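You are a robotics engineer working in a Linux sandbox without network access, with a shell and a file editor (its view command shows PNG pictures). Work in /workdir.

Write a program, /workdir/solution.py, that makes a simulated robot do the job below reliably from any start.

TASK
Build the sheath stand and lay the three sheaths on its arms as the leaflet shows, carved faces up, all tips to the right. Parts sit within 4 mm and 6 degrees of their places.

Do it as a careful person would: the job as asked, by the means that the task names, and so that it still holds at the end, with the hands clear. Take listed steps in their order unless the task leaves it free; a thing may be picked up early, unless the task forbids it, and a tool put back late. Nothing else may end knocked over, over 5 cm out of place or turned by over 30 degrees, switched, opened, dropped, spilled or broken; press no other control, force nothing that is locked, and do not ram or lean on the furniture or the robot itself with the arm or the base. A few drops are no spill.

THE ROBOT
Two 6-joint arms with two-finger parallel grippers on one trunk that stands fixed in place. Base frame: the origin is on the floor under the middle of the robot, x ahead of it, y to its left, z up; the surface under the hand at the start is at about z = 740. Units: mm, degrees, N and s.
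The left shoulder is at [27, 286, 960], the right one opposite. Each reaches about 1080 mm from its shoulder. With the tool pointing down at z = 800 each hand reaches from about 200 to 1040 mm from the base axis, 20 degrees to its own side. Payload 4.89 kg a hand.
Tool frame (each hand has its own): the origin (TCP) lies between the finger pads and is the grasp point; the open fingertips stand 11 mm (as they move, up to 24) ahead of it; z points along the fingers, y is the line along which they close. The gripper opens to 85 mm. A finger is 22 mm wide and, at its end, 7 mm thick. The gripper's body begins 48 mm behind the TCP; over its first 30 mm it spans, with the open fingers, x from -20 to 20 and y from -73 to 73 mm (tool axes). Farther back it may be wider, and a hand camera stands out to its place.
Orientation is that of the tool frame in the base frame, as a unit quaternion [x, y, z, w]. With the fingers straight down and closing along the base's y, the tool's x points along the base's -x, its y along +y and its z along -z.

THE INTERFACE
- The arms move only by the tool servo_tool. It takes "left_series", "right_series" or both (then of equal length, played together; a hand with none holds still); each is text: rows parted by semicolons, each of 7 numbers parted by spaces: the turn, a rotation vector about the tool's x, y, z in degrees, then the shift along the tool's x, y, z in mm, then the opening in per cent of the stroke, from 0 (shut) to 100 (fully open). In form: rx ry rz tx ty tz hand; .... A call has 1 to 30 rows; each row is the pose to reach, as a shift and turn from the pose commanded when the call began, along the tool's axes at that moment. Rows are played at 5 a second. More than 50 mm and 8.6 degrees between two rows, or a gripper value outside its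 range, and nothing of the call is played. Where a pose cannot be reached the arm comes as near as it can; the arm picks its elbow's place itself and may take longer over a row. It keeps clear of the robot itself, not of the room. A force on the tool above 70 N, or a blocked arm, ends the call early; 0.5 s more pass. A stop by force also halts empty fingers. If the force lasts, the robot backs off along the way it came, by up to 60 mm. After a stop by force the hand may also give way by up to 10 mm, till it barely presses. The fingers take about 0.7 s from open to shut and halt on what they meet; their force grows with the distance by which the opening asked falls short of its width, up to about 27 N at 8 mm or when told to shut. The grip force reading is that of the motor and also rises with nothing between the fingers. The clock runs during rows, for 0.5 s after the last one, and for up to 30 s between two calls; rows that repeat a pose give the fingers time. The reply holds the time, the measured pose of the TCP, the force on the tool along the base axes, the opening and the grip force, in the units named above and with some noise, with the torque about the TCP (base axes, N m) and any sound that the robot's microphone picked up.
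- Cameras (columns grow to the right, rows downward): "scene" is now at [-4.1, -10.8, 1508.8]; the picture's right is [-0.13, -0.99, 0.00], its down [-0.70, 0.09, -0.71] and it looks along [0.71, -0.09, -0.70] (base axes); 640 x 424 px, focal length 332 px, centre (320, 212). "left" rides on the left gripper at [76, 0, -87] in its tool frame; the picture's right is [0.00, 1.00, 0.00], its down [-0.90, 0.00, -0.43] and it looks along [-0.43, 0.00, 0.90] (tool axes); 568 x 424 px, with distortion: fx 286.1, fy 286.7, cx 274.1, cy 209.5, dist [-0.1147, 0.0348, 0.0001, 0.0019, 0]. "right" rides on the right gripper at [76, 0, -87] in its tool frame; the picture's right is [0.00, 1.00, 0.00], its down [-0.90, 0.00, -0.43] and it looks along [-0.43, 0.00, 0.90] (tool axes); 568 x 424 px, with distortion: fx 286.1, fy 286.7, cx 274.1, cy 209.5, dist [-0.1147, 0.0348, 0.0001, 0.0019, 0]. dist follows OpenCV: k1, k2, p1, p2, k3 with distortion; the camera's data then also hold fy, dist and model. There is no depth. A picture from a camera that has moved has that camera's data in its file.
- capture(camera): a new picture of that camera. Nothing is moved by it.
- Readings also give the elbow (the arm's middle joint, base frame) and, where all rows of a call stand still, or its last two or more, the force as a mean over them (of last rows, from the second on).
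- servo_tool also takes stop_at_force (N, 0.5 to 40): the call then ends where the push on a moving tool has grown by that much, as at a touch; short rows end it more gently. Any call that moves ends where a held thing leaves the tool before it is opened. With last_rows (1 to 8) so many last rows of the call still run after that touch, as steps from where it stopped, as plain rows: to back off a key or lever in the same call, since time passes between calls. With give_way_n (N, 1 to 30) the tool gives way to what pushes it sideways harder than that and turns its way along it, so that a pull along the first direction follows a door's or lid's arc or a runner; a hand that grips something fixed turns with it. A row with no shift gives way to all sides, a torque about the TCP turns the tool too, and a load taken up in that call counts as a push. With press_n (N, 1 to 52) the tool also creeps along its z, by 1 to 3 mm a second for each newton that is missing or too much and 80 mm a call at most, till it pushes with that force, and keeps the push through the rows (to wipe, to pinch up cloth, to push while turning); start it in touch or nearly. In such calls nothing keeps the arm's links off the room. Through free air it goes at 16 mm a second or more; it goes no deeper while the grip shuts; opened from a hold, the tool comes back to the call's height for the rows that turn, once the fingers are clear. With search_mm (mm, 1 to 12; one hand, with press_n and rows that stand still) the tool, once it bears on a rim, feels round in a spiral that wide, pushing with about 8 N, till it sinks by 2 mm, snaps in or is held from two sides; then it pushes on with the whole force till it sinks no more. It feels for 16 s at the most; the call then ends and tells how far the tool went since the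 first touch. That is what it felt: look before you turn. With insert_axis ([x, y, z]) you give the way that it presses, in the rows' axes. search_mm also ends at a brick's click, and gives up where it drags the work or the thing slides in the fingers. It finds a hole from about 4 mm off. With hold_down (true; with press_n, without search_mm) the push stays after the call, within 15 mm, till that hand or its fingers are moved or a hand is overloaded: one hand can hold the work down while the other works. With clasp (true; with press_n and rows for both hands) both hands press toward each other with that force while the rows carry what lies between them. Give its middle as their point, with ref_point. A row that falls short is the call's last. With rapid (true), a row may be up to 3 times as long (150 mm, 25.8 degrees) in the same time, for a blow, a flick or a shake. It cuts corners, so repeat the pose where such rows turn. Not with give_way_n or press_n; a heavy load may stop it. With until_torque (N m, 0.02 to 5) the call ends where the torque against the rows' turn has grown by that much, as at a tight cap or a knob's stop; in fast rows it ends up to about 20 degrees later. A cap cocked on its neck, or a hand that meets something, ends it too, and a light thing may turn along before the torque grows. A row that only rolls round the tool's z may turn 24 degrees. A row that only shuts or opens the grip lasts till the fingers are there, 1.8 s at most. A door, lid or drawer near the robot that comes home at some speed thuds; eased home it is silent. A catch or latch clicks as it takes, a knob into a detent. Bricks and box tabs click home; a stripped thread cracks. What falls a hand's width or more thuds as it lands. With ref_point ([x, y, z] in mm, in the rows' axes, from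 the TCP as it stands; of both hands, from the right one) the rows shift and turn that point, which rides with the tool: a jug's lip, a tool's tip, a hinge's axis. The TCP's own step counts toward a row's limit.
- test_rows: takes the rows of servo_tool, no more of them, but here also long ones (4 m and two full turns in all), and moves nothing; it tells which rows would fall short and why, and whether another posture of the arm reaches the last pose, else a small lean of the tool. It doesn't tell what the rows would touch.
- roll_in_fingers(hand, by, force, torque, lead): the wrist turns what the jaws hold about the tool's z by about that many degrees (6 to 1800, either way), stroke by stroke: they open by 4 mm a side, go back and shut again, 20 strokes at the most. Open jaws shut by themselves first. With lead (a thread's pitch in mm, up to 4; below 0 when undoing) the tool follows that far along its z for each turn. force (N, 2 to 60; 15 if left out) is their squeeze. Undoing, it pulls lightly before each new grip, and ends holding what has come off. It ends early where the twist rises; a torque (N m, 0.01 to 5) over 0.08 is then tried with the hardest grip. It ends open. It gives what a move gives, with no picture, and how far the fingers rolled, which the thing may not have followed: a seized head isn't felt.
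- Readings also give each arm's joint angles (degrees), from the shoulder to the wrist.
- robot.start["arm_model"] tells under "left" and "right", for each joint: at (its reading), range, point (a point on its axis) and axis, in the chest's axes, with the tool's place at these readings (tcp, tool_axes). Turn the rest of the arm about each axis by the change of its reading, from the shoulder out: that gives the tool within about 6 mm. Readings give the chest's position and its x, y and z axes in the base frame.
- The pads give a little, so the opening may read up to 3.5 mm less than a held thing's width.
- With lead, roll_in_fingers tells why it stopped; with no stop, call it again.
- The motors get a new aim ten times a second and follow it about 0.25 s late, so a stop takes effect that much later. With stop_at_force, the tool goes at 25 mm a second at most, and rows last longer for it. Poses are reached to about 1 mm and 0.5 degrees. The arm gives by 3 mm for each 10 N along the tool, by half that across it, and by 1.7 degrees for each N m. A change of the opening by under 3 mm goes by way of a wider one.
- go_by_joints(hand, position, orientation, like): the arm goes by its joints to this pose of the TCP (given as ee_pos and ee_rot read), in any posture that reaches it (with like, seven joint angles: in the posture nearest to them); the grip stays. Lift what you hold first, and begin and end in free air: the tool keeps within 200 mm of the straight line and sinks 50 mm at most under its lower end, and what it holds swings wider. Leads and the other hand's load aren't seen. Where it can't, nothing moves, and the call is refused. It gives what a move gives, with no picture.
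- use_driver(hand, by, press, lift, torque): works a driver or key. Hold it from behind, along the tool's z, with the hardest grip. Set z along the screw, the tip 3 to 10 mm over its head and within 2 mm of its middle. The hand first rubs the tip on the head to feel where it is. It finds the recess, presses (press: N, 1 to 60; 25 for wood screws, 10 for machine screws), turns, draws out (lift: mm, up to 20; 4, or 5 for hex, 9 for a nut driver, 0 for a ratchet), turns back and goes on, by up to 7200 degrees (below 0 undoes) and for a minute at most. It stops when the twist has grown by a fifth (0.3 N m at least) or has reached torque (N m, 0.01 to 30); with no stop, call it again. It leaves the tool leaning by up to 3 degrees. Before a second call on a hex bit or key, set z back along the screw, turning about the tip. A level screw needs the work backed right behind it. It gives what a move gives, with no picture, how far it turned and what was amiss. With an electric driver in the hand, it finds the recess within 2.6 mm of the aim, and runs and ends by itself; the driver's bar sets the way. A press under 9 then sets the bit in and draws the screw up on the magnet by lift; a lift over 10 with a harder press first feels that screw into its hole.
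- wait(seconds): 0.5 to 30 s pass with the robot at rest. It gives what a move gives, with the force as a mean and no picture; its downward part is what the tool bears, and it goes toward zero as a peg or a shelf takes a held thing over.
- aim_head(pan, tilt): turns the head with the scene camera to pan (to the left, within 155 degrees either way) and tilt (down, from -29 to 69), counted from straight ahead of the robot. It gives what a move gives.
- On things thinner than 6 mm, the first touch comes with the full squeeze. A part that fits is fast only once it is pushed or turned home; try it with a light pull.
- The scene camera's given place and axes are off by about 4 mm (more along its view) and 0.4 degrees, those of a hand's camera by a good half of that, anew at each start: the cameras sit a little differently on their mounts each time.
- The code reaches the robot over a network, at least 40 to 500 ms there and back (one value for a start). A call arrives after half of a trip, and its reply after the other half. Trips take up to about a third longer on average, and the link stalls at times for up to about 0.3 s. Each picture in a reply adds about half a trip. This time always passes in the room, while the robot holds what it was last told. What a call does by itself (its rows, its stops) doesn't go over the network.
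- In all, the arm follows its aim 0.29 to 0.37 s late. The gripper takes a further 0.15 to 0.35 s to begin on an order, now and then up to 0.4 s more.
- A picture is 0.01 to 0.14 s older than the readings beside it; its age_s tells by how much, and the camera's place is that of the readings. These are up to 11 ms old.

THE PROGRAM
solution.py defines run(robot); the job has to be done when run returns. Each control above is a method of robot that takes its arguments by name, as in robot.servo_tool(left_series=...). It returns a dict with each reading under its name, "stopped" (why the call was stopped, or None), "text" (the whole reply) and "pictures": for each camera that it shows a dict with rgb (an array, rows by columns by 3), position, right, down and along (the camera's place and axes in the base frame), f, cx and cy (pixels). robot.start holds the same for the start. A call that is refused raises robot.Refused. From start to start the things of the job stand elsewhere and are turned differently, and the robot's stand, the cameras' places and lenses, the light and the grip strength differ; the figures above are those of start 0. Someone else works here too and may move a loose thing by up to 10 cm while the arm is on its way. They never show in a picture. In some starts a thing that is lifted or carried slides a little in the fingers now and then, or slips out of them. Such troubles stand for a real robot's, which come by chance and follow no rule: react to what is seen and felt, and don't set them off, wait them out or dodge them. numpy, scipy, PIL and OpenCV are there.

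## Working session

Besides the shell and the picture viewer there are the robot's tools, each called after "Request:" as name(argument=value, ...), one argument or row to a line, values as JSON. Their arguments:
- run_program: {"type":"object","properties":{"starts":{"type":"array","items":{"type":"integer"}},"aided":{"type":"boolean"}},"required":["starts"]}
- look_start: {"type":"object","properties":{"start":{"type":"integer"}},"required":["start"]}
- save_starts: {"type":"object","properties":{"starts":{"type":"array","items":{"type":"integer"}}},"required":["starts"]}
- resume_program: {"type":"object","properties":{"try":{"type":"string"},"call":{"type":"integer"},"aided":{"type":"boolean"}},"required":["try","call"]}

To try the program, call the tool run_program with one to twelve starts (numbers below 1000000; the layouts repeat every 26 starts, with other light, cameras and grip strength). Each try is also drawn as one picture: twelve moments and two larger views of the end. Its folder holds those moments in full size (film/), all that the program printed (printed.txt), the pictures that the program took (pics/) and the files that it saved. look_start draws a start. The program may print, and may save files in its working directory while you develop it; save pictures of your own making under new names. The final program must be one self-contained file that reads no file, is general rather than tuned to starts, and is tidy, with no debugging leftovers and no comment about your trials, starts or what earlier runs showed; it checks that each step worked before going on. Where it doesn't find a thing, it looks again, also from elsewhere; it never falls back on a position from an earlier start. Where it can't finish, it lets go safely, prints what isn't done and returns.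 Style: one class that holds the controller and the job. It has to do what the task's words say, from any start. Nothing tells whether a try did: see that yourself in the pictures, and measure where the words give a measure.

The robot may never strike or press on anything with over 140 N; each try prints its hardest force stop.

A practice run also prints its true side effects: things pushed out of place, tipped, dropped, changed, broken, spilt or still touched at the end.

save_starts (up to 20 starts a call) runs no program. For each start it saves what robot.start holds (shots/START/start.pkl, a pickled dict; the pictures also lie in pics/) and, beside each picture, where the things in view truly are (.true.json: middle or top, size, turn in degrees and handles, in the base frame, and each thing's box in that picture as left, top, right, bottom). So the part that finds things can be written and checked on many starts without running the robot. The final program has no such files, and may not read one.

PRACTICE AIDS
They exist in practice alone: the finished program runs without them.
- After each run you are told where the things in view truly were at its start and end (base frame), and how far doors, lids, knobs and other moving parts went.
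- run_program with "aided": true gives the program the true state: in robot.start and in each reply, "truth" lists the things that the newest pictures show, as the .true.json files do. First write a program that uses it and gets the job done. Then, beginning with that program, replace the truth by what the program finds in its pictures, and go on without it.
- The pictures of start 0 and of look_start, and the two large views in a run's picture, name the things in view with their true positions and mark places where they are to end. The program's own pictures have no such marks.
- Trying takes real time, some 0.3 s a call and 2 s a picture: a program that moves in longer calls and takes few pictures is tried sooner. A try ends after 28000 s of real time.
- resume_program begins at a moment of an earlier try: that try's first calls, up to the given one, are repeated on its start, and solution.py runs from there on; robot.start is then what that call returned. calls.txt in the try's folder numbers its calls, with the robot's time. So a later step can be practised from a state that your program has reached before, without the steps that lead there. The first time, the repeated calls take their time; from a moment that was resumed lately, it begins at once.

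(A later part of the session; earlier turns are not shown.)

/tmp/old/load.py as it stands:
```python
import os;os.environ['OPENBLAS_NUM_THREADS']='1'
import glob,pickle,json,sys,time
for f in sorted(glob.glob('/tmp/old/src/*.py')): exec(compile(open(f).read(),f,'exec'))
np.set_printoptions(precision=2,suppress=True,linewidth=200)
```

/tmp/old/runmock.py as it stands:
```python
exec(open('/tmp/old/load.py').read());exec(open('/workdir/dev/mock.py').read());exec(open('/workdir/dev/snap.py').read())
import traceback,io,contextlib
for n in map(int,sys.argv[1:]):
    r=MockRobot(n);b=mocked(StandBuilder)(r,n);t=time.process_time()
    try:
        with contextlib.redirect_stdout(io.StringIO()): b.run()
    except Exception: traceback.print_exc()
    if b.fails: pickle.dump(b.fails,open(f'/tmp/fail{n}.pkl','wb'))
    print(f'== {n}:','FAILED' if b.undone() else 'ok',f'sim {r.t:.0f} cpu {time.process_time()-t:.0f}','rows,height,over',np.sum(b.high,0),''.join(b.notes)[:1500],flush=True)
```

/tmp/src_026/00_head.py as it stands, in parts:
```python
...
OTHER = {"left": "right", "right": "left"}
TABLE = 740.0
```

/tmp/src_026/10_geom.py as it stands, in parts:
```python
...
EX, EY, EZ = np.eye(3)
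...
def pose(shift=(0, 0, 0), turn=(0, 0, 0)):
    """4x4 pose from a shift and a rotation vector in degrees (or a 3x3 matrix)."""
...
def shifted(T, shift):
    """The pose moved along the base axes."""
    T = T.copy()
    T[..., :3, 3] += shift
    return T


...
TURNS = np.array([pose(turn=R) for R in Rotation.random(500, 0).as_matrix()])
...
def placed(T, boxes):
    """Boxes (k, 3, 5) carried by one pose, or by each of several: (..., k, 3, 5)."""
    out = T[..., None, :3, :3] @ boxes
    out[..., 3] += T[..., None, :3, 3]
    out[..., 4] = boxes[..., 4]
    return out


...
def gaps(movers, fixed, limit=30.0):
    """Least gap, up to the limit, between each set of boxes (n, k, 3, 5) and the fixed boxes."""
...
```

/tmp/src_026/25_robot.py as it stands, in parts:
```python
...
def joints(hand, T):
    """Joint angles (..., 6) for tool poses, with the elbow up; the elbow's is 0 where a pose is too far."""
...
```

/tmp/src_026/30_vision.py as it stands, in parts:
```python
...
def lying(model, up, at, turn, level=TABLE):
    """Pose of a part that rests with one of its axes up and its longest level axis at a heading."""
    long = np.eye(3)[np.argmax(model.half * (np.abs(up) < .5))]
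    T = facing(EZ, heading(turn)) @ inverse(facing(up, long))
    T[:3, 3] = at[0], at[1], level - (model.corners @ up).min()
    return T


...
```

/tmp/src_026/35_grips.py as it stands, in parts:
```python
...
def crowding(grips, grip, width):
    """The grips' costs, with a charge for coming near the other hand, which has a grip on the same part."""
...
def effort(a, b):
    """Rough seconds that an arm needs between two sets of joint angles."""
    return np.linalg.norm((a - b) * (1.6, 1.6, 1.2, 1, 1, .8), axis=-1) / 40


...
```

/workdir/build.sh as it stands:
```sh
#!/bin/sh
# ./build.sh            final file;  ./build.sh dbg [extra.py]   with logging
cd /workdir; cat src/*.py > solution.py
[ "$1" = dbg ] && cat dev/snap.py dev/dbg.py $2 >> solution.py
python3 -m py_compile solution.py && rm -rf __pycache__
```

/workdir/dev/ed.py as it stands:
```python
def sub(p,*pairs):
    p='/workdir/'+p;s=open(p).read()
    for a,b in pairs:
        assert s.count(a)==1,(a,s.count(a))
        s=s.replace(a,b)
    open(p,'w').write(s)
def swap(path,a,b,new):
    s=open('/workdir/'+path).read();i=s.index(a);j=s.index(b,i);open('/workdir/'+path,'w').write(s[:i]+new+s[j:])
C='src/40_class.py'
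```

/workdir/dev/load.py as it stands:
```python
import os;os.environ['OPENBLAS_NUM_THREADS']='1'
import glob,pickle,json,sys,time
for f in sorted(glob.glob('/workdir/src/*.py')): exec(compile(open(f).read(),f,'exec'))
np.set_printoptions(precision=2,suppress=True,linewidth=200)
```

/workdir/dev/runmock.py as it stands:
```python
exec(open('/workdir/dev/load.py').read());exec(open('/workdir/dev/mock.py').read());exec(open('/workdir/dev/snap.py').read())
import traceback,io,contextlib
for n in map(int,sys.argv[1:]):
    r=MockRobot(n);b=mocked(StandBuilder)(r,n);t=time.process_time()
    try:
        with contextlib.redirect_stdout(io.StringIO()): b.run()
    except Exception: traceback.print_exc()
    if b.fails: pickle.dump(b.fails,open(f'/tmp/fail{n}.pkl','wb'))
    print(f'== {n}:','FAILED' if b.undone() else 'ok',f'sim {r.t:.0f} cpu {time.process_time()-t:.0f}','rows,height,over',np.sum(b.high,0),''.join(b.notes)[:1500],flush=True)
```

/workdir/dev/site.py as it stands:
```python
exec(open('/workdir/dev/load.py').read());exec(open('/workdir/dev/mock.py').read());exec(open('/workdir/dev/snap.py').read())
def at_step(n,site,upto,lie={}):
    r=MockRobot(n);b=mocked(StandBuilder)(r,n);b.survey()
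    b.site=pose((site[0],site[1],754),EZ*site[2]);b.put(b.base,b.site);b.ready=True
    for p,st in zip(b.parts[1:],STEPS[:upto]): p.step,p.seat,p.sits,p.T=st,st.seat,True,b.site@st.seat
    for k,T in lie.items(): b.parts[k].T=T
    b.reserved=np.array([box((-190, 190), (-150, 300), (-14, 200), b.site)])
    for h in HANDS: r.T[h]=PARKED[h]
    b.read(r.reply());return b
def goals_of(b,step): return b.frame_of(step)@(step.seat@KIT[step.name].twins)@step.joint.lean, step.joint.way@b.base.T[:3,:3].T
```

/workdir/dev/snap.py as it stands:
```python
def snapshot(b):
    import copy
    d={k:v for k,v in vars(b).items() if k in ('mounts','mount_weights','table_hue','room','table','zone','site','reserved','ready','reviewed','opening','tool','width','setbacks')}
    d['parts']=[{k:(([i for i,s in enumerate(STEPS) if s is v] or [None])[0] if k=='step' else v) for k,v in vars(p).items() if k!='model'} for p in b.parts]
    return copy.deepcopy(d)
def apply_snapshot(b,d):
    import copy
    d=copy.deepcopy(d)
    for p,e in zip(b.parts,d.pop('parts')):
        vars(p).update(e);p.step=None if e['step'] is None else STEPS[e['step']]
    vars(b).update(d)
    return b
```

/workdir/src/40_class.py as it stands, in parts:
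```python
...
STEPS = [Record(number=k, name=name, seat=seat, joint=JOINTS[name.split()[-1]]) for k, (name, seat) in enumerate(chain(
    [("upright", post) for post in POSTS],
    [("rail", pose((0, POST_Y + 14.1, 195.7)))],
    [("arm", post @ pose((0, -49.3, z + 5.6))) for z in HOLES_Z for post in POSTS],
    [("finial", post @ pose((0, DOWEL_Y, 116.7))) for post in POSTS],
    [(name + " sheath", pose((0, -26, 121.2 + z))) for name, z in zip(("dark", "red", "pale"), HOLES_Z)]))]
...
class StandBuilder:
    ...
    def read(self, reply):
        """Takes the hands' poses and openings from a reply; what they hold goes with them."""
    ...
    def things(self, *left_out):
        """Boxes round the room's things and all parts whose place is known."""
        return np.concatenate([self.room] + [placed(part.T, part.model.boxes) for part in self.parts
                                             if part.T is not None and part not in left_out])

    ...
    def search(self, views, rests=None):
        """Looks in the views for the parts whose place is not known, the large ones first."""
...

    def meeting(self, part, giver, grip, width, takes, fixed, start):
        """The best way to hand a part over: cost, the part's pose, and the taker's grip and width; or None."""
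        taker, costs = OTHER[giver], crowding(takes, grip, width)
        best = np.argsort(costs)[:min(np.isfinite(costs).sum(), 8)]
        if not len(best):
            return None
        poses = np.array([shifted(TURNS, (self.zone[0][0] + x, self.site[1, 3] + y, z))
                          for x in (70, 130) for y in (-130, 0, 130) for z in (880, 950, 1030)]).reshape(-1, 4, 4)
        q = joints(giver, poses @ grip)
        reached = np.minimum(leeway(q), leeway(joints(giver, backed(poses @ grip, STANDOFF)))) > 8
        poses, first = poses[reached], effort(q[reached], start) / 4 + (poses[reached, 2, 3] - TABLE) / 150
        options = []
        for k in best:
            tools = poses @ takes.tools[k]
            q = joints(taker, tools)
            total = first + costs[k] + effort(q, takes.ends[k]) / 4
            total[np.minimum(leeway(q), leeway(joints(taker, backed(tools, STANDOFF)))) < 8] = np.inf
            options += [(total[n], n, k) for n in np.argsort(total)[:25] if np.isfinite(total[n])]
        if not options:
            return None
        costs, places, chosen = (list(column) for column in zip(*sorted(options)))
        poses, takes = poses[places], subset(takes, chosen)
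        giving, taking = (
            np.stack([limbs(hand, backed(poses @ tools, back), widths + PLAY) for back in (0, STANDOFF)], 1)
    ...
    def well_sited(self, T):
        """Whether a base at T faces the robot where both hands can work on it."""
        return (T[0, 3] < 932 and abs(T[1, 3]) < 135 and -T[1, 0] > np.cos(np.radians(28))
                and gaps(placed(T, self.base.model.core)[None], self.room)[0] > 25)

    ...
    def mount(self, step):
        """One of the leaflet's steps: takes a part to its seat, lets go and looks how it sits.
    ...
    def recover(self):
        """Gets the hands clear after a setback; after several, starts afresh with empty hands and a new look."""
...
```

Request:
run_program(
  starts=[173,188,154,140],
  aided=true,
)

```text
start 173: the program ran to its end; ended at 771 s after 448 calls; force stops 0; side effects: none; picture: runs/027_start173/film.png
truly, at the start (base frame, mm): stand base middle [868.0, -108.0, 754.0], turned -85.0 degrees; stand upright middle [811.0, 93.0, 750.0], turned 89.0 degrees; brass finial middle [837.0, 348.0, 755.0], turned 128.0 degrees; stand arm middle [651.0, 12.0, 751.0], turned 79.0 degrees; stand arm middle [685.0, -39.0, 751.0], turned -87.0 degrees; stand arm middle [680.0, -83.0, 751.0], turned -83.0 degrees; stand upright middle [766.0, 192.0, 750.0], turned 89.0 degrees; brass finial middle [664.0, 372.0, 755.0], turned -162.0 degrees; stand arm middle [646.0, -136.0, 751.0], turned -84.0 degrees; stand arm middle [661.0, -198.0, 751.0], turned -90.0 degrees; stand arm middle [668.0, -250.0, 751.0], turned -90.0 degrees; stand rail middle [839.0, 286.0, 753.0], turned -5.0 degrees; dark finished sheath middle [801.0, -535.0, 750.0], turned -4.0 degrees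; red finished sheath middle [774.0, -324.0, 750.0], turned 179.0 degrees; pale finished sheath middle [750.0, -417.0, 750.0], turned -174.0 degrees
truly, at the end (base frame, mm): stand base middle [868.0, -107.0, 754.0], turned -85.0 degrees; stand upright middle [890.0, -30.0, 861.0], turned -86.0 degrees; brass finial middle [878.0, -31.0, 978.0], turned 133.0 degrees; stand arm middle [854.0, -183.0, 928.0], turned -86.0 degrees; stand arm middle [854.0, -183.0, 818.0], turned -87.0 degrees; stand arm middle [840.0, -34.0, 818.0], turned -86.0 degrees; stand upright middle [902.0, -180.0, 861.0], turned -86.0 degrees; brass finial middle [890.0, -181.0, 978.0], turned -161.0 degrees; stand arm middle [841.0, -34.0, 873.0], turned -85.0 degrees; stand arm middle [841.0, -34.0, 928.0], turned -85.0 degrees; stand arm middle [854.0, -183.0, 873.0], turned -86.0 degrees; stand rail middle [910.0, -104.0, 950.0], turned -85.0 degrees; dark finished sheath middle [842.0, -109.0, 829.0], turned -86.0 degrees; red finished sheath middle [842.0, -110.0, 884.0], turned -86.0 degrees; pale finished sheath middle [841.0, -108.0, 939.0], turned -86.0 degrees
Setback: the dark sheath slipped out of the fingers
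Setback: the pale sheath slipped out of the fingers
The stand is built and the sheaths lie on it.

start 188: the program ran to its end; ended at 1095 s after 519 calls; force stops 0; side effects: none; picture: runs/027_start188/film.png
truly, at the start (base frame, mm): stand base middle [1006.0, 106.0, 754.0], turned 84.0 degrees; stand upright middle [829.0, 301.0, 750.0], turned 95.0 degrees; brass finial middle [652.0, 256.0, 755.0], turned 63.0 degrees; stand arm middle [830.0, 121.0, 751.0], turned -123.0 degrees; stand arm middle [714.0, 159.0, 751.0], turned -90.0 degrees; stand arm middle [843.0, 226.0, 751.0], turned -80.0 degrees; stand upright middle [871.0, 427.0, 750.0], turned 81.0 degrees; brass finial middle [1107.0, 405.0, 755.0], turned -154.0 degrees; stand arm middle [709.0, 92.0, 751.0], turned -88.0 degrees; stand arm middle [693.0, 59.0, 751.0], turned -83.0 degrees; stand arm middle [802.0, 18.0, 751.0], turned -114.0 degrees; stand rail middle [833.0, 576.0, 753.0], turned -14.0 degrees; dark finished sheath middle [863.0, -357.0, 750.0], turned -174.0 degrees; red finished sheath middle [861.0, -97.0, 750.0], turned 9.0 degrees; pale finished sheath middle [831.0, -237.0, 750.0], turned -161.0 degrees
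truly, at the end (base frame, mm): stand base middle [921.0, 99.0, 754.0], turned -80.0 degrees; stand upright middle [937.0, 177.0, 861.0], turned -80.0 degrees; brass finial middle [925.0, 175.0, 978.0], turned 70.0 degrees; stand arm middle [913.0, 23.0, 873.0], turned -82.0 degrees; stand arm middle [887.0, 168.0, 873.0], turned -79.0 degrees; stand arm middle [887.0, 169.0, 818.0], turned -80.0 degrees; stand upright middle [962.0, 30.0, 861.0], turned -81.0 degrees; brass finial middle [949.0, 28.0, 978.0], turned -163.0 degrees; stand arm middle [914.0, 22.0, 928.0], turned -82.0 degrees; stand arm middle [888.0, 169.0, 928.0], turned -80.0 degrees; stand arm middle [914.0, 22.0, 818.0], turned -80.0 degrees; stand rail middle [963.0, 106.0, 950.0], turned -81.0 degrees; dark finished sheath middle [895.0, 95.0, 828.0], turned -81.0 degrees; red finished sheath middle [896.0, 94.0, 884.0], turned -79.0 degrees; pale finished sheath middle [896.0, 96.0, 939.0], turned -81.0 degrees
Setback: the arm slipped out of the fingers
Setback: the fingers met something on their way to the base
Setback: the finial slipped out of the fingers
The stand is built and the sheaths lie on it.

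start 154: the program ran to its end; ended at 636 s after 374 calls; force stops 0; side effects: none; picture: runs/027_start154/film.png
truly, at the start (base frame, mm): stand base middle [842.0, 79.0, 754.0], turned -83.0 degrees; stand upright middle [717.0, 326.0, 750.0], turned 94.0 degrees; brass finial middle [959.0, 208.0, 755.0], turned 58.0 degrees; stand arm middle [669.0, 242.0, 751.0], turned -42.0 degrees; stand arm middle [676.0, 153.0, 751.0], turned -95.0 degrees; stand arm middle [680.0, 122.0, 751.0], turned -88.0 degrees; stand upright middle [745.0, 405.0, 750.0], turned 82.0 degrees; brass finial middle [880.0, 269.0, 755.0], turned -65.0 degrees; stand arm middle [657.0, 73.0, 751.0], turned -97.0 degrees; stand arm middle [666.0, 17.0, 751.0], turned -98.0 degrees; stand arm middle [654.0, -27.0, 751.0], turned -88.0 degrees; stand rail middle [890.0, 550.0, 753.0], turned 7.0 degrees; dark finished sheath middle [741.0, -390.0, 750.0], turned 143.0 degrees; red finished sheath middle [746.0, -121.0, 750.0], turned -177.0 degrees; pale finished sheath middle [893.0, -233.0, 750.0], turned 173.0 degrees
truly, at the end (base frame, mm): stand base middle [842.0, 79.0, 754.0], turned -83.0 degrees; stand upright middle [860.0, 157.0, 861.0], turned -82.0 degrees; brass finial middle [867.0, 6.0, 978.0], turned 68.0 degrees; stand arm middle [810.0, 150.0, 818.0], turned -82.0 degrees; stand arm middle [812.0, 150.0, 928.0], turned -82.0 degrees; stand arm middle [831.0, 2.0, 928.0], turned -83.0 degrees; stand upright middle [880.0, 8.0, 861.0], turned -82.0 degrees; brass finial middle [849.0, 155.0, 978.0], turned -59.0 degrees; stand arm middle [831.0, 2.0, 873.0], turned -82.0 degrees; stand arm middle [812.0, 150.0, 873.0], turned -82.0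 degrees; stand arm middle [832.0, 1.0, 818.0], turned -82.0 degrees; stand rail middle [884.0, 84.0, 950.0], turned -83.0 degrees; dark finished sheath middle [816.0, 74.0, 828.0], turned -82.0 degrees; red finished sheath middle [817.0, 76.0, 884.0], turned -82.0 degrees; pale finished sheath middle [817.0, 75.0, 939.0], turned -82.0 degrees
The stand is built and the sheaths lie on it.

start 140: the program ran to its end; ended at 726 s after 406 calls; force stops 0; side effects: none; picture: runs/027_start140/film.png
truly, at the start (base frame, mm): stand base middle [911.0, 94.0, 754.0], turned 55.0 degrees; stand upright middle [762.0, 328.0, 750.0], turned 99.0 degrees; brass finial middle [630.0, 537.0, 755.0], turned -168.0 degrees; stand arm middle [708.0, 225.0, 751.0], turned -108.0 degrees; stand arm middle [648.0, 171.0, 751.0], turned -77.0 degrees; stand arm middle [670.0, 121.0, 751.0], turned -94.0 degrees; stand upright middle [743.0, 415.0, 750.0], turned 85.0 degrees; brass finial middle [842.0, 536.0, 755.0], turned 120.0 degrees; stand arm middle [665.0, 75.0, 751.0], turned 80.0 degrees; stand arm middle [695.0, 33.0, 751.0], turned -85.0 degrees; stand arm middle [692.0, -27.0, 751.0], turned -108.0 degrees; stand rail middle [845.0, 271.0, 753.0], turned 179.0 degrees; dark finished sheath middle [812.0, -390.0, 750.0], turned -152.0 degrees; red finished sheath middle [754.0, -124.0, 750.0], turned -170.0 degrees; pale finished sheath middle [745.0, -237.0, 750.0], turned -5.0 degrees
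truly, at the end (base frame, mm): stand base middle [874.0, 99.0, 754.0], turned -89.0 degrees; stand upright middle [900.0, 175.0, 861.0], turned -89.0 degrees; brass finial middle [891.0, 24.0, 978.0], turned -163.0 degrees; stand arm middle [852.0, 174.0, 818.0], turned -88.0 degrees; stand arm middle [852.0, 174.0, 928.0], turned -89.0 degrees; stand arm middle [855.0, 23.0, 873.0], turned -89.0 degrees; stand upright middle [904.0, 24.0, 861.0], turned -88.0 degrees; brass finial middle [888.0, 175.0, 978.0], turned 113.0 degrees; stand arm middle [855.0, 23.0, 928.0], turned -88.0 degrees; stand arm middle [852.0, 173.0, 873.0], turned -88.0 degrees; stand arm middle [855.0, 24.0, 818.0], turned -90.0 degrees; stand rail middle [916.0, 100.0, 950.0], turned 91.0 degrees; dark finished sheath middle [849.0, 99.0, 829.0], turned -88.0 degrees; red finished sheath middle [848.0, 99.0, 884.0], turned -89.0 degrees; pale finished sheath middle [848.0, 98.0, 939.0], turned -89.0 degrees
The stand is built and the sheaths lie on it.
```

```bash
cd /workdir; cat > dev/rails.py <<'E'
import glob,re,sys
for f in sorted(glob.glob(f'/workdir/runs/{sys.argv[1]}_start*/dbg.txt')):
    t=open(f).read()
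    for m in re.finditer(r'MOUNT rail.*?(?=MOUNT|\Z)',t,re.S):
        s=m.group(0); s=s[s.find('align'):]
        out=[]
        for l in s.split('\n'):
            a=re.search(r'push ([\d.]+) went ([\d.]+) (STOP)? F (.*)',l)
            if a: out.append(f"{a[1]}/{a[2]}{'S' if a[3] else ''}")
            if 'rocked' in l: out.append('ROCK'+re.search(r'\[.*\].*',l)[0].replace('  ',' '))
            if 'align' in l: out.append('a')
            if '!!!' in l: out.append('!!!')
        print(f[14:26],' '.join(out))
E
python3 dev/rails.py 027; grep -n "!!!" -B8 -A6 runs/027_start188/dbg.txt | cut -c1-220 | sed -n 16,40p
cat > t.py <<'E'
exec(open('/workdir/dev/site.py').read())
for yaw in (0,180):
  b=at_step(6,(801,41,-81),11)
  st=STEPS[11];part=b.parts[12];goals,way=goals_of(b,st)
  b.parts[13].T=pose((842,-188,750),EZ*10);b.parts[14].T=pose((831,-238,750),EZ*-10)
  part.T=pose((826,-351,749.7),EZ*yaw)
  try: b.mount(st)
  except RuntimeError as e: print(e)
  print(yaw,b.notes)
E
export OPENBLAS_NUM_THREADS=1; time python3 t.py
```

```text
027_start140 a 29.5/15.2S 5.5/5.1 ROCK[0.26 0.36 6.25] 5 None 6.9/5.8 a
027_start154 a 29.6/2.8S a 30.0/16.2S 5.5/5.0 ROCK[-0.34 0.17 7.06] 5 None 7.9/7.1 a
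027_start173 a 29.8/7.9S a a 28.6/16.7S 5.5/4.8S ROCK[0.44 0.71 8.08] 5 None 8.7/7.7 a
027_start188 a 30.5/3.1S a 29.7/15.8S 5.5/4.3S ROCK[0.06 0.49 7.39] 5 None 8.1/7.3 a
16-     push 21.0 went 19.9  F [0.0, -0.3, -0.1]
17-   down at [676.03 -54.25 751.5 ] [0.   0.   1.09] 0.75/0.5 0.73/1.0 0.71/0.6 0.54/1.0 0.77/0.5
18-        truth-mine [-0.03  0.25 -0.5 ] tilt 0
19-SLIDE [-70.44  14.36 -83.39] left [126s c52 v16 cpu32]
20-  close left base [135s c55 v17 cpu32] grip [-105.2    33.29   21.66] [ 0.   -0.5  -0.87] [1. 0. 0.] 0.68/0.8 0.72/0.5
21-        truth-mine [ 0.14 -0.74  0.01] tilt 0
22-     push 28.0 went 23.9 STOP F [0.6, 0.0, 0.2]
23:!!! [142s c58 v17 cpu32] the fingers met something on their way to the base ['advance', 'prepare_site', 'slide_base', 'slide_base', 'take', 'close_on', 'close_on'] 0.68/0.8 0.72/0.5
24-   inspect [165s c73 v23 cpu34] 0.84/1.0 0.84/1.0
25-SLIDE [-70.22  13.31 -83.42] left [165s c73 v23 cpu35]
26-  close left base [174s c76 v24 cpu35] grip [-105.2    33.29   21.66] [ 0.   -0.5  -0.87] [1. 0. 0.] 0.67/0.8 0.72/0.5
27-        truth-mine [ 0.02 -0.7   0.03] tilt 0
28-     width 39.6 want 39.6 F [-0.6, -0.7, -0.5]
29-   slid to [936.22 122.5  754.  ] [ 0.  -0.   0.7] wanted [935.   120.   753.98] [-0.01 -0.    0.  ] 0.61/0.7 0.67/1.0 0.72/0.7 0.77/0.9 0.78/1.0 0.70/1.0
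--
191-   inspect [663s c328 v103 cpu68] 0.69/0.8
192-      arm True [-1.11  0.51 -1.1 ] [-0.26 -0.53  1.37]
193-        truth-mine [ 0.85 -0.23  0.48] tilt 2 true off seat [-0.39  1.04 -0.6 ] dyaw -1.0
194-MOUNT finial [-75.   16.  223.7] [663s c328 v103 cpu68]
195-  close left finial [668s c330 v104 cpu69] grip [-2.46 -4.26 13.52] [ 0.17  0.3  -0.94] [-0.87  0.5   0.  ] 0.56/1.0
196-        truth-mine [-0.21  0.34  0.5 ] tilt 0
197-     width 21.2 want 22 F [0.1, -0.9, -0.2]
198-   LOST finial [683s c337 v104 cpu69] 0.56/1.0
199:!!! [683s c337 v104 cpu69] the finial slipped out of the fingers ['advance', 'mount', 'mount', 'bring', 'travel', 'follow', 'servo'] 0.56/1.0
200-   LOST finial [703s c346 v106 cpu70] 0.10/1.0 0.09/1.0 0.14/1.0 0.09/0.9 0.08/0.8 0.10/1.0
0 [' dar:r-36', '>l20']
the dark sheath had to be laid down for another grip
180 [' dar:r-12', '(down 792,-342)']
real	0m12.671s
user	0m10.724s
sys	0m1.823s
```

```bash
cd /workdir; grep -n "TURNS" src/10_geom.py src/20_shapes.py src/25_robot.py; sed -n 25,91p src/25_robot.py; grep -n "def gaps" -A28 src/10_geom.py
```

```text
src/10_geom.py:61:TURNS = np.array([pose(turn=R) for R in Rotation.random(500, 0).as_matrix()])
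        fingers += [box((-11, 11), (s * half, s * (half + 7)), (tip - 38, tip)),
                    box((-9, 9), (s * half, s * (half + 12)), (tip - 38, tip - 4))]
        links += [box((-14, 14), (s * (half + 1), s * (half + 28)), (tip - 51, tip - 38)),
                  bar((0, s * (half + 8), tip - 40), (0, s * 12.7, -77), 20, 7),
                  bar((0, s * (half + 24), tip - 43), knee, 14, 8), bar(knee, (0, s * 30, -82), 14, 8)]
    body = [box((-20, 20), (-24, 24), (-80, -47)), box((-20, 20), (-43, 43), (-95, -66)),
            box((-61, -30), (-19, 19), (-113, -76)), box((-22, 22), (-14, 14), (-24, 3), CAMERA),
            box((30, 70), (-12, 12), (-122, -98))]
    return np.array(fingers + links + body + drum(39, (-190, -84)) + drum(43, (-298, -190)))


GRIPPERS = np.array([gripper(width) for width in np.arange(STROKE + 1)])


def hands_at(tools, widths):
    """Boxes (..., k, 3, 5) round a hand at each of the poses and openings."""
    return placed(tools, GRIPPERS[np.clip(np.round(widths), 0, STROKE).astype(int)])


def joints(hand, T):
    """Joint angles (..., 6) for tool poses, with the elbow up; the elbow's is 0 where a pose is too far."""
    T = MIRROR[hand] @ T @ MIRROR[hand]
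    z = T[..., :3, 2]
    wrist = T[..., :3, 3] - TOOL * z - SHOULDER
    away = np.maximum(np.hypot(wrist[..., 0], wrist[..., 1]), WRIST_SIDE)
    pan = np.arctan2(wrist[..., 1], wrist[..., 0]) + np.arcsin(WRIST_SIDE / away)
    c, s = np.cos(pan), np.sin(pan)
    swing = np.arccos(np.clip(z[..., 0] * s - z[..., 1] * c, -1, 1))
    pitch = np.arctan2(-z[..., 0] * c - z[..., 1] * s, -z[..., 2])
    out = wrist[..., 0] * c + wrist[..., 1] * s - WRIST * np.cos(pitch)
    up = wrist[..., 2] + WRIST * np.sin(pitch)
    elbow = np.arccos(np.clip((out ** 2 + up ** 2 - UPPER_ARM ** 2 - FOREARM ** 2) / (2 * UPPER_ARM * FOREARM), -1, 1))
    lift = np.arctan2(out, up) - np.arctan2(FOREARM * np.sin(elbow), UPPER_ARM + FOREARM * np.cos(elbow))
    axis = np.stack([c * np.cos(pitch), s * np.cos(pitch), -np.sin(pitch)], -1)
    roll = np.arctan2((axis * T[..., :3, 1]).sum(-1), -(axis * T[..., :3, 0]).sum(-1))
    return np.degrees(np.stack([-pan, lift, elbow, lift + elbow - pitch, swing, -roll], -1))


def leeway(q):
    """Degrees that the tightest joint has left; below 0 where the pose is out of reach."""
    return np.minimum(q - JOINT_LOW, JOINT_HIGH - q).min(-1)


def posture(hand, q):
    """Tool poses (n, 4, 4) and boxes round the arm's links (n, 5, 3, 5) for joint angles (n, 6)."""
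    pan, lift, elbow, bend, swing, roll = np.radians(q).T[:, :, None]
    out, side = np.cos(pan) * EX - np.sin(pan) * EY, np.sin(pan) * EX + np.cos(pan) * EY
    upper, lower, axis = (np.sin(a) * out + np.cos(a) * EZ
                          for a in (lift, lift + elbow, lift + elbow - bend + np.pi / 2))
    at_elbow = SHOULDER + UPPER_ARM * upper
    at_wrist = at_elbow + FOREARM * lower
    z = np.sin(swing) * np.cross(side, axis) - np.cos(swing) * side
    x = -np.cos(roll) * axis + np.sin(roll) * np.cross(z, axis)
    T = np.tile(np.eye(4), (len(q), 1, 1))
    T[:, :3] = np.stack([x, np.cross(z, x), z, at_wrist - WRIST_SIDE * side + WRIST * axis + TOOL * z], -1)
    links = [(upper, SHOULDER + UPPER_ARM / 2 * upper - 138 * side, (55, 55, UPPER_ARM / 2)),
             (lower, at_elbow - 72 * side, (58, 130, 58)),
             (lower, at_elbow + FOREARM / 2 * lower - 7 * side, (42, 42, FOREARM / 2)),
             (axis, at_wrist - 20 * side, (41, 75, 41)), (axis, at_wrist - WRIST_SIDE * side, (41, 41, 54))]
    boxes = np.stack([np.stack([np.cross(side, along), side, along, middle, np.broadcast_to(half, middle.shape)], -1)
                      for along, middle, half in links], 1)
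    return MIRROR[hand] @ T @ MIRROR[hand], placed(MIRROR[hand], boxes)


def limbs(hand, tools, widths):
    """Boxes (n, k, 3, 5) round an arm and its hand at each tool pose; the last eleven are the bulky ones."""
    return np.hstack([hands_at(tools, widths), posture(hand, joints(hand, tools))[1]])
110:def gaps(movers, fixed, limit=30.0):
111-    """Least gap, up to the limit, between each set of boxes (n, k, 3, 5) and the fixed boxes."""
112-    result = np.full(len(movers), float(limit))
113-    if not len(fixed) or not len(movers):
114-        return result
115-    flat = movers.reshape(-1, 3, 5)
116-    extents = [(np.abs(b[:, :, :3]) @ b[:, :, 4:])[..., 0] for b in (flat, fixed)]
117-    near = np.ones((len(flat), len(fixed)), bool)
118-    for k in range(3):
119-        near &= (np.abs(flat[:, k, 3, None] - fixed[:, k, 3])
120-                 < extents[0][:, k, None] + extents[1][:, k] + limit)
121-    i, j = np.nonzero(near)
122-    for s in range(0, len(i), 20000):
123-        ii, jj = i[s:s + 20000], j[s:s + 20000]
124-        np.minimum.at(result, ii // movers.shape[1], separation(flat[ii], fixed[jj]))
125-    return result
126-
127-
128-def hidden(points, eye, boxes, grow=0.0):
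129-    """Which points have a box between themselves and the eye."""
130-    if not len(boxes) or not len(points):
131-        return np.zeros(len(points), bool)
132-    axes, half = boxes[:, :, :3], np.maximum(boxes[:, None, :, 4] + grow, 0.1)
133-    start = (eye - boxes[:, None, :, 3]) @ axes
134-    ray = (points - eye) @ axes
135-    ray = np.where(np.abs(ray) < 1e-9, 1e-9, ray)
136-    one, two = (-half - start) / ray, (half - start) / ray
137-    enter, leave = np.minimum(one, two).max(2), np.maximum(one, two).min(2)
138-    return ((enter < leave) & (enter < 1) & (enter > 0)).any(0)
```

```bash
cd /workdir; cat > t2.py <<'E'
exec(open('dev/ed.py').read())
sub(C,
('''    def meeting(self, part, giver, grip, width, takes, fixed, start):
        """The best way to hand a part over: cost, the part's pose, and the taker's grip and width; or None."""
        taker, costs = OTHER[giver], crowding(takes, grip, width)
        best = np.argsort(costs)[:min(np.isfinite(costs).sum(), 8)]
        if not len(best):
            return None
        poses = np.array([shifted(TURNS, (self.zone[0][0] + x, self.site[1, 3] + y, z))
                          for x in (70, 130) for y in (-130, 0, 130) for z in (880, 950, 1030)]).reshape(-1, 4, 4)
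        q = joints(giver, poses @ grip)
''','''    def meeting(self, part, giver, grip, width, takes, fixed, start):
        """The best way to hand a part over, in front of the stand or else beside or above it; or None."""
        costs = crowding(takes, grip, width)
        for spread, heights in ((130, (880, 950, 1030)), (290, (900, 1010, 1130))) if np.isfinite(costs).any() else ():
            poses = np.concatenate([shifted(TURNS, (self.zone[0][0] + x, self.site[1, 3] + y, z))
                                    for x in (70, 130) for y in (-spread, 0, spread) for z in heights])
            plan = self.meeting_at(poses, part, giver, grip, width, takes, costs, fixed, start)
            if plan:
                return plan
        return None

    def meeting_at(self, poses, part, giver, grip, width, takes, costs, fixed, start):
        """The best hand-over with the part in one of some poses: cost, pose, the taker's grip and width; or None."""
        taker, best = OTHER[giver], np.argsort(costs)[:min(np.isfinite(costs).sum(), 8)]
        q = joints(giver, poses @ grip)
'''),
('''        poses, first = poses[reached], effort(q[reached], start) / 4 + (poses[reached, 2, 3] - TABLE) / 150
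''','''        reached[reached] = gaps(placed(poses[reached], part.model.boxes), fixed, 26) > 25
        poses, first = poses[reached], effort(q[reached], start) / 4 + (poses[reached, 2, 3] - TABLE) / 150
'''))
E
python3 t2.py; ./build.sh; cat > dev/sites.py <<'E'
exec(open('/workdir/dev/site.py').read())
rng=np.random.default_rng(int(sys.argv[1]));t0=time.process_time()
for trial in range(int(sys.argv[2])):
    n=int(rng.integers(26));k=int(rng.choice([0,1,2,3,4,7,9,10,11,11,11,11,12,13]))
    site=(rng.choice([790,800,815,830,860,925]),rng.uniform(-130,130),-90+rng.uniform(-22,22))
    b=at_step(n,site,k);st=STEPS[k];part=b.parts[k+1]
    if not b.well_sited(b.base.T): continue
    for p in b.parts[k+1:]: p.T=pose((0,2000+100*p.number,750))
    for _ in range(999):
        P=lying(part.model,part.model.rests[rng.integers(len(part.model.rests))] if rng.random()<.3 else part.model.rests[0],(rng.uniform(700,900),site[1]+rng.choice([-1,1])*rng.uniform(220,450)),rng.choice([0,180])+rng.normal(0,25))
        if gaps(placed(P,part.model.boxes)[None],b.things(part),60)[0]>50: break
    part.T=P;b.parts=b.parts[:k+2];ok=False;t=time.process_time()
    for a in range(4):
        try:
            b.mount(st)
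            if part.step: ok=True;break
        except RuntimeError as e:
            b.notes.append(f'!{str(e)[-22:]}');b.setbacks+=1
            with suppress(RuntimeError): b.recover()
    print('ok  ' if ok else 'FAIL',n,k,np.round(site),P[:2,3].round(),f'{time.process_time()-t:.0f}s',''.join(b.notes),flush=True)
E
export OPENBLAS_NUM_THREADS=1; python3 t.py; (timeout 540 python3 dev/sites.py 1 70 > /tmp/s1.txt 2>&1 &); timeout 540 python3 dev/sites.py 2 70 > /tmp/s2.txt 2>&1; sleep 20; cat /tmp/s1.txt /tmp/s2.txt | wc -l; cat /tmp/s1.txt /tmp/s2.txt | grep '!\|FAIL\|Error' | cut -c1-200
```

```text
0 [' dar:r-23', '>l30']
180 [' dar:r-23', '>l30']
127
ok   12 1 [800.  94. -73.] [756. 363.] 3s ! way for the right arm! way for the right arm upr:r
ok   4 4 [815. 119. -70.] [834. 555.] 2s P[NUDGE [834. 555.]>[803. 439.]]! taken up where it lay arm:l>r
```

```bash
cd /workdir; export OPENBLAS_NUM_THREADS=1; (timeout 560 python3 dev/runmock.py 100 101 102 > /tmp/m1.txt 2>&1 &); timeout 560 python3 dev/runmock.py 104 105 106 > /tmp/m2.txt 2>&1; sleep 30; cat /tmp/m1.txt /tmp/m2.txt | cut -c1-420; ./build.sh dbg; cat dev/ends.py
```

```text
== 100: ok sim 605 cpu 28 rows,height,over [  464.   52321.32    76.  ]  fin:l(down 848,465) bas:l(slid 860,40,-90 by 121 tilt 20) upr:l~>r upr:l>r rai:l arm:l arm:r arm:l arm:r arm:r arm:r fin:l fin:r dar:r9>l-40 red:r-22>l40 pal:r-22>l30
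== 101: ok sim 615 cpu 23 rows,height,over [  480.   50479.82    88.  ]  arm:r(down 675,-237) bas:l(slid 860,0,-90 by -112 tilt 0) upr:l upr:l>r rai:l arm:r arm:r arm:l arm:r arm:l arm:r fin:l fin:r dar:r-23>l40 red:r-22>l40[DROP 674,-91 up[0 0 1]] red:l-22>r30 pal:r-23>l30
== 102: ok sim 576 cpu 24 rows,height,over [  456.   50399.72    66.  ]  upr:l upr:l>r rai:l arm:l arm:r arm:l arm:l arm:l arm:r~(down 625,10)
   !!the arm had to be laid down for another grip ['mount']
    arm:r fin:l fin:l dar:r-23>l40 red:r-22>l40 pal:r-22>l40
== 104: ok sim 710 cpu 38 rows,height,over [  536.   53437.04    68.  ]  arm:l(down 605,-72) arm:r(down 630,-322) arm:r(down 655,-147) arm:r(down 755,-372) bas:r(slid 860,-120,-90 by 93 tilt 0) upr:l>r upr:l>r~ rai:l>r arm:r arm:r arm:r arm:r arm:l arm:r>l fin:r fin:l dar:r-23>l30 red:r10~>l-40 pal:r-23>l40
== 105: ok sim 667 cpu 23 rows,height,over [  514.  52013.1    72. ]  arm:r(down 651,107) arm:r(down 676,-143) bas:l(slid 890,-80,-90 by -7 tilt 40) upr:l upr:l>r rai:l>r arm:r arm:r arm:l arm:r arm:l arm:r fin:l fin:l dar:r9~>l-40 red:r10>l-40~ pal:r-22>l40[DROP 650,-214 up[0 0 1]] pal:l-14>r30
== 106: ok sim 665 cpu 22 rows,height,over [  518.  51390.8    75. ]  arm:r~(down 632,-188) red:r-12(down 682,-363) bas:r(slid 860,-60,-80 by 149 tilt 0) upr:r upr:l>r rai:l[DROP 761,302 up[0 1 0]] rai:l arm:l arm:r[DROP 743,-148 up[1 0 0]] arm:r arm:l arm:r arm:l arm:l[DROP 748,-192 up[0 0 1]] arm:r fin:l fin:l dar:r9>l-40 red:r-22>l40 pal:r-22>l40
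"""python3 dev/ends.py RUN... : true end errors (aided runs), from the truth beside the last pictures"""
exec(open('/workdir/dev/logs.py').read())
for d in sorted(sum([glob.glob(f'/workdir/runs/{r}_*') for r in sys.argv[1:]],[])):
    L=load(d.split('/')[-1]);T=[t for e in L[-2:] for t in e['truth'] or []]
    B=[t for t in T if t['name']=='stand base']
    if not B: print(d,'no truth');continue
    base=pose(B[0]['centre'],EZ*B[0]['yaw']);out=[]
    for s in STEPS:
        c=[t for t in T if s.name.split()[0] in t['name'].split()]
        if not c: out.append('   ?   ');continue
        P=np.array([carry(inverse(base),np.array(t['centre'],float))-s.seat[:3,3] for t in c]);k=np.linalg.norm(P,axis=1).argmin()
        n=np.linalg.norm(P[k]);out.append('X' if n>30 else f"{n:.1f}/{c[k]['tilt']:.0f}"+(str(P[k].round(1)) if n>2.8 else ''))
    print(d.split('/')[-1],' '.join(out))
```

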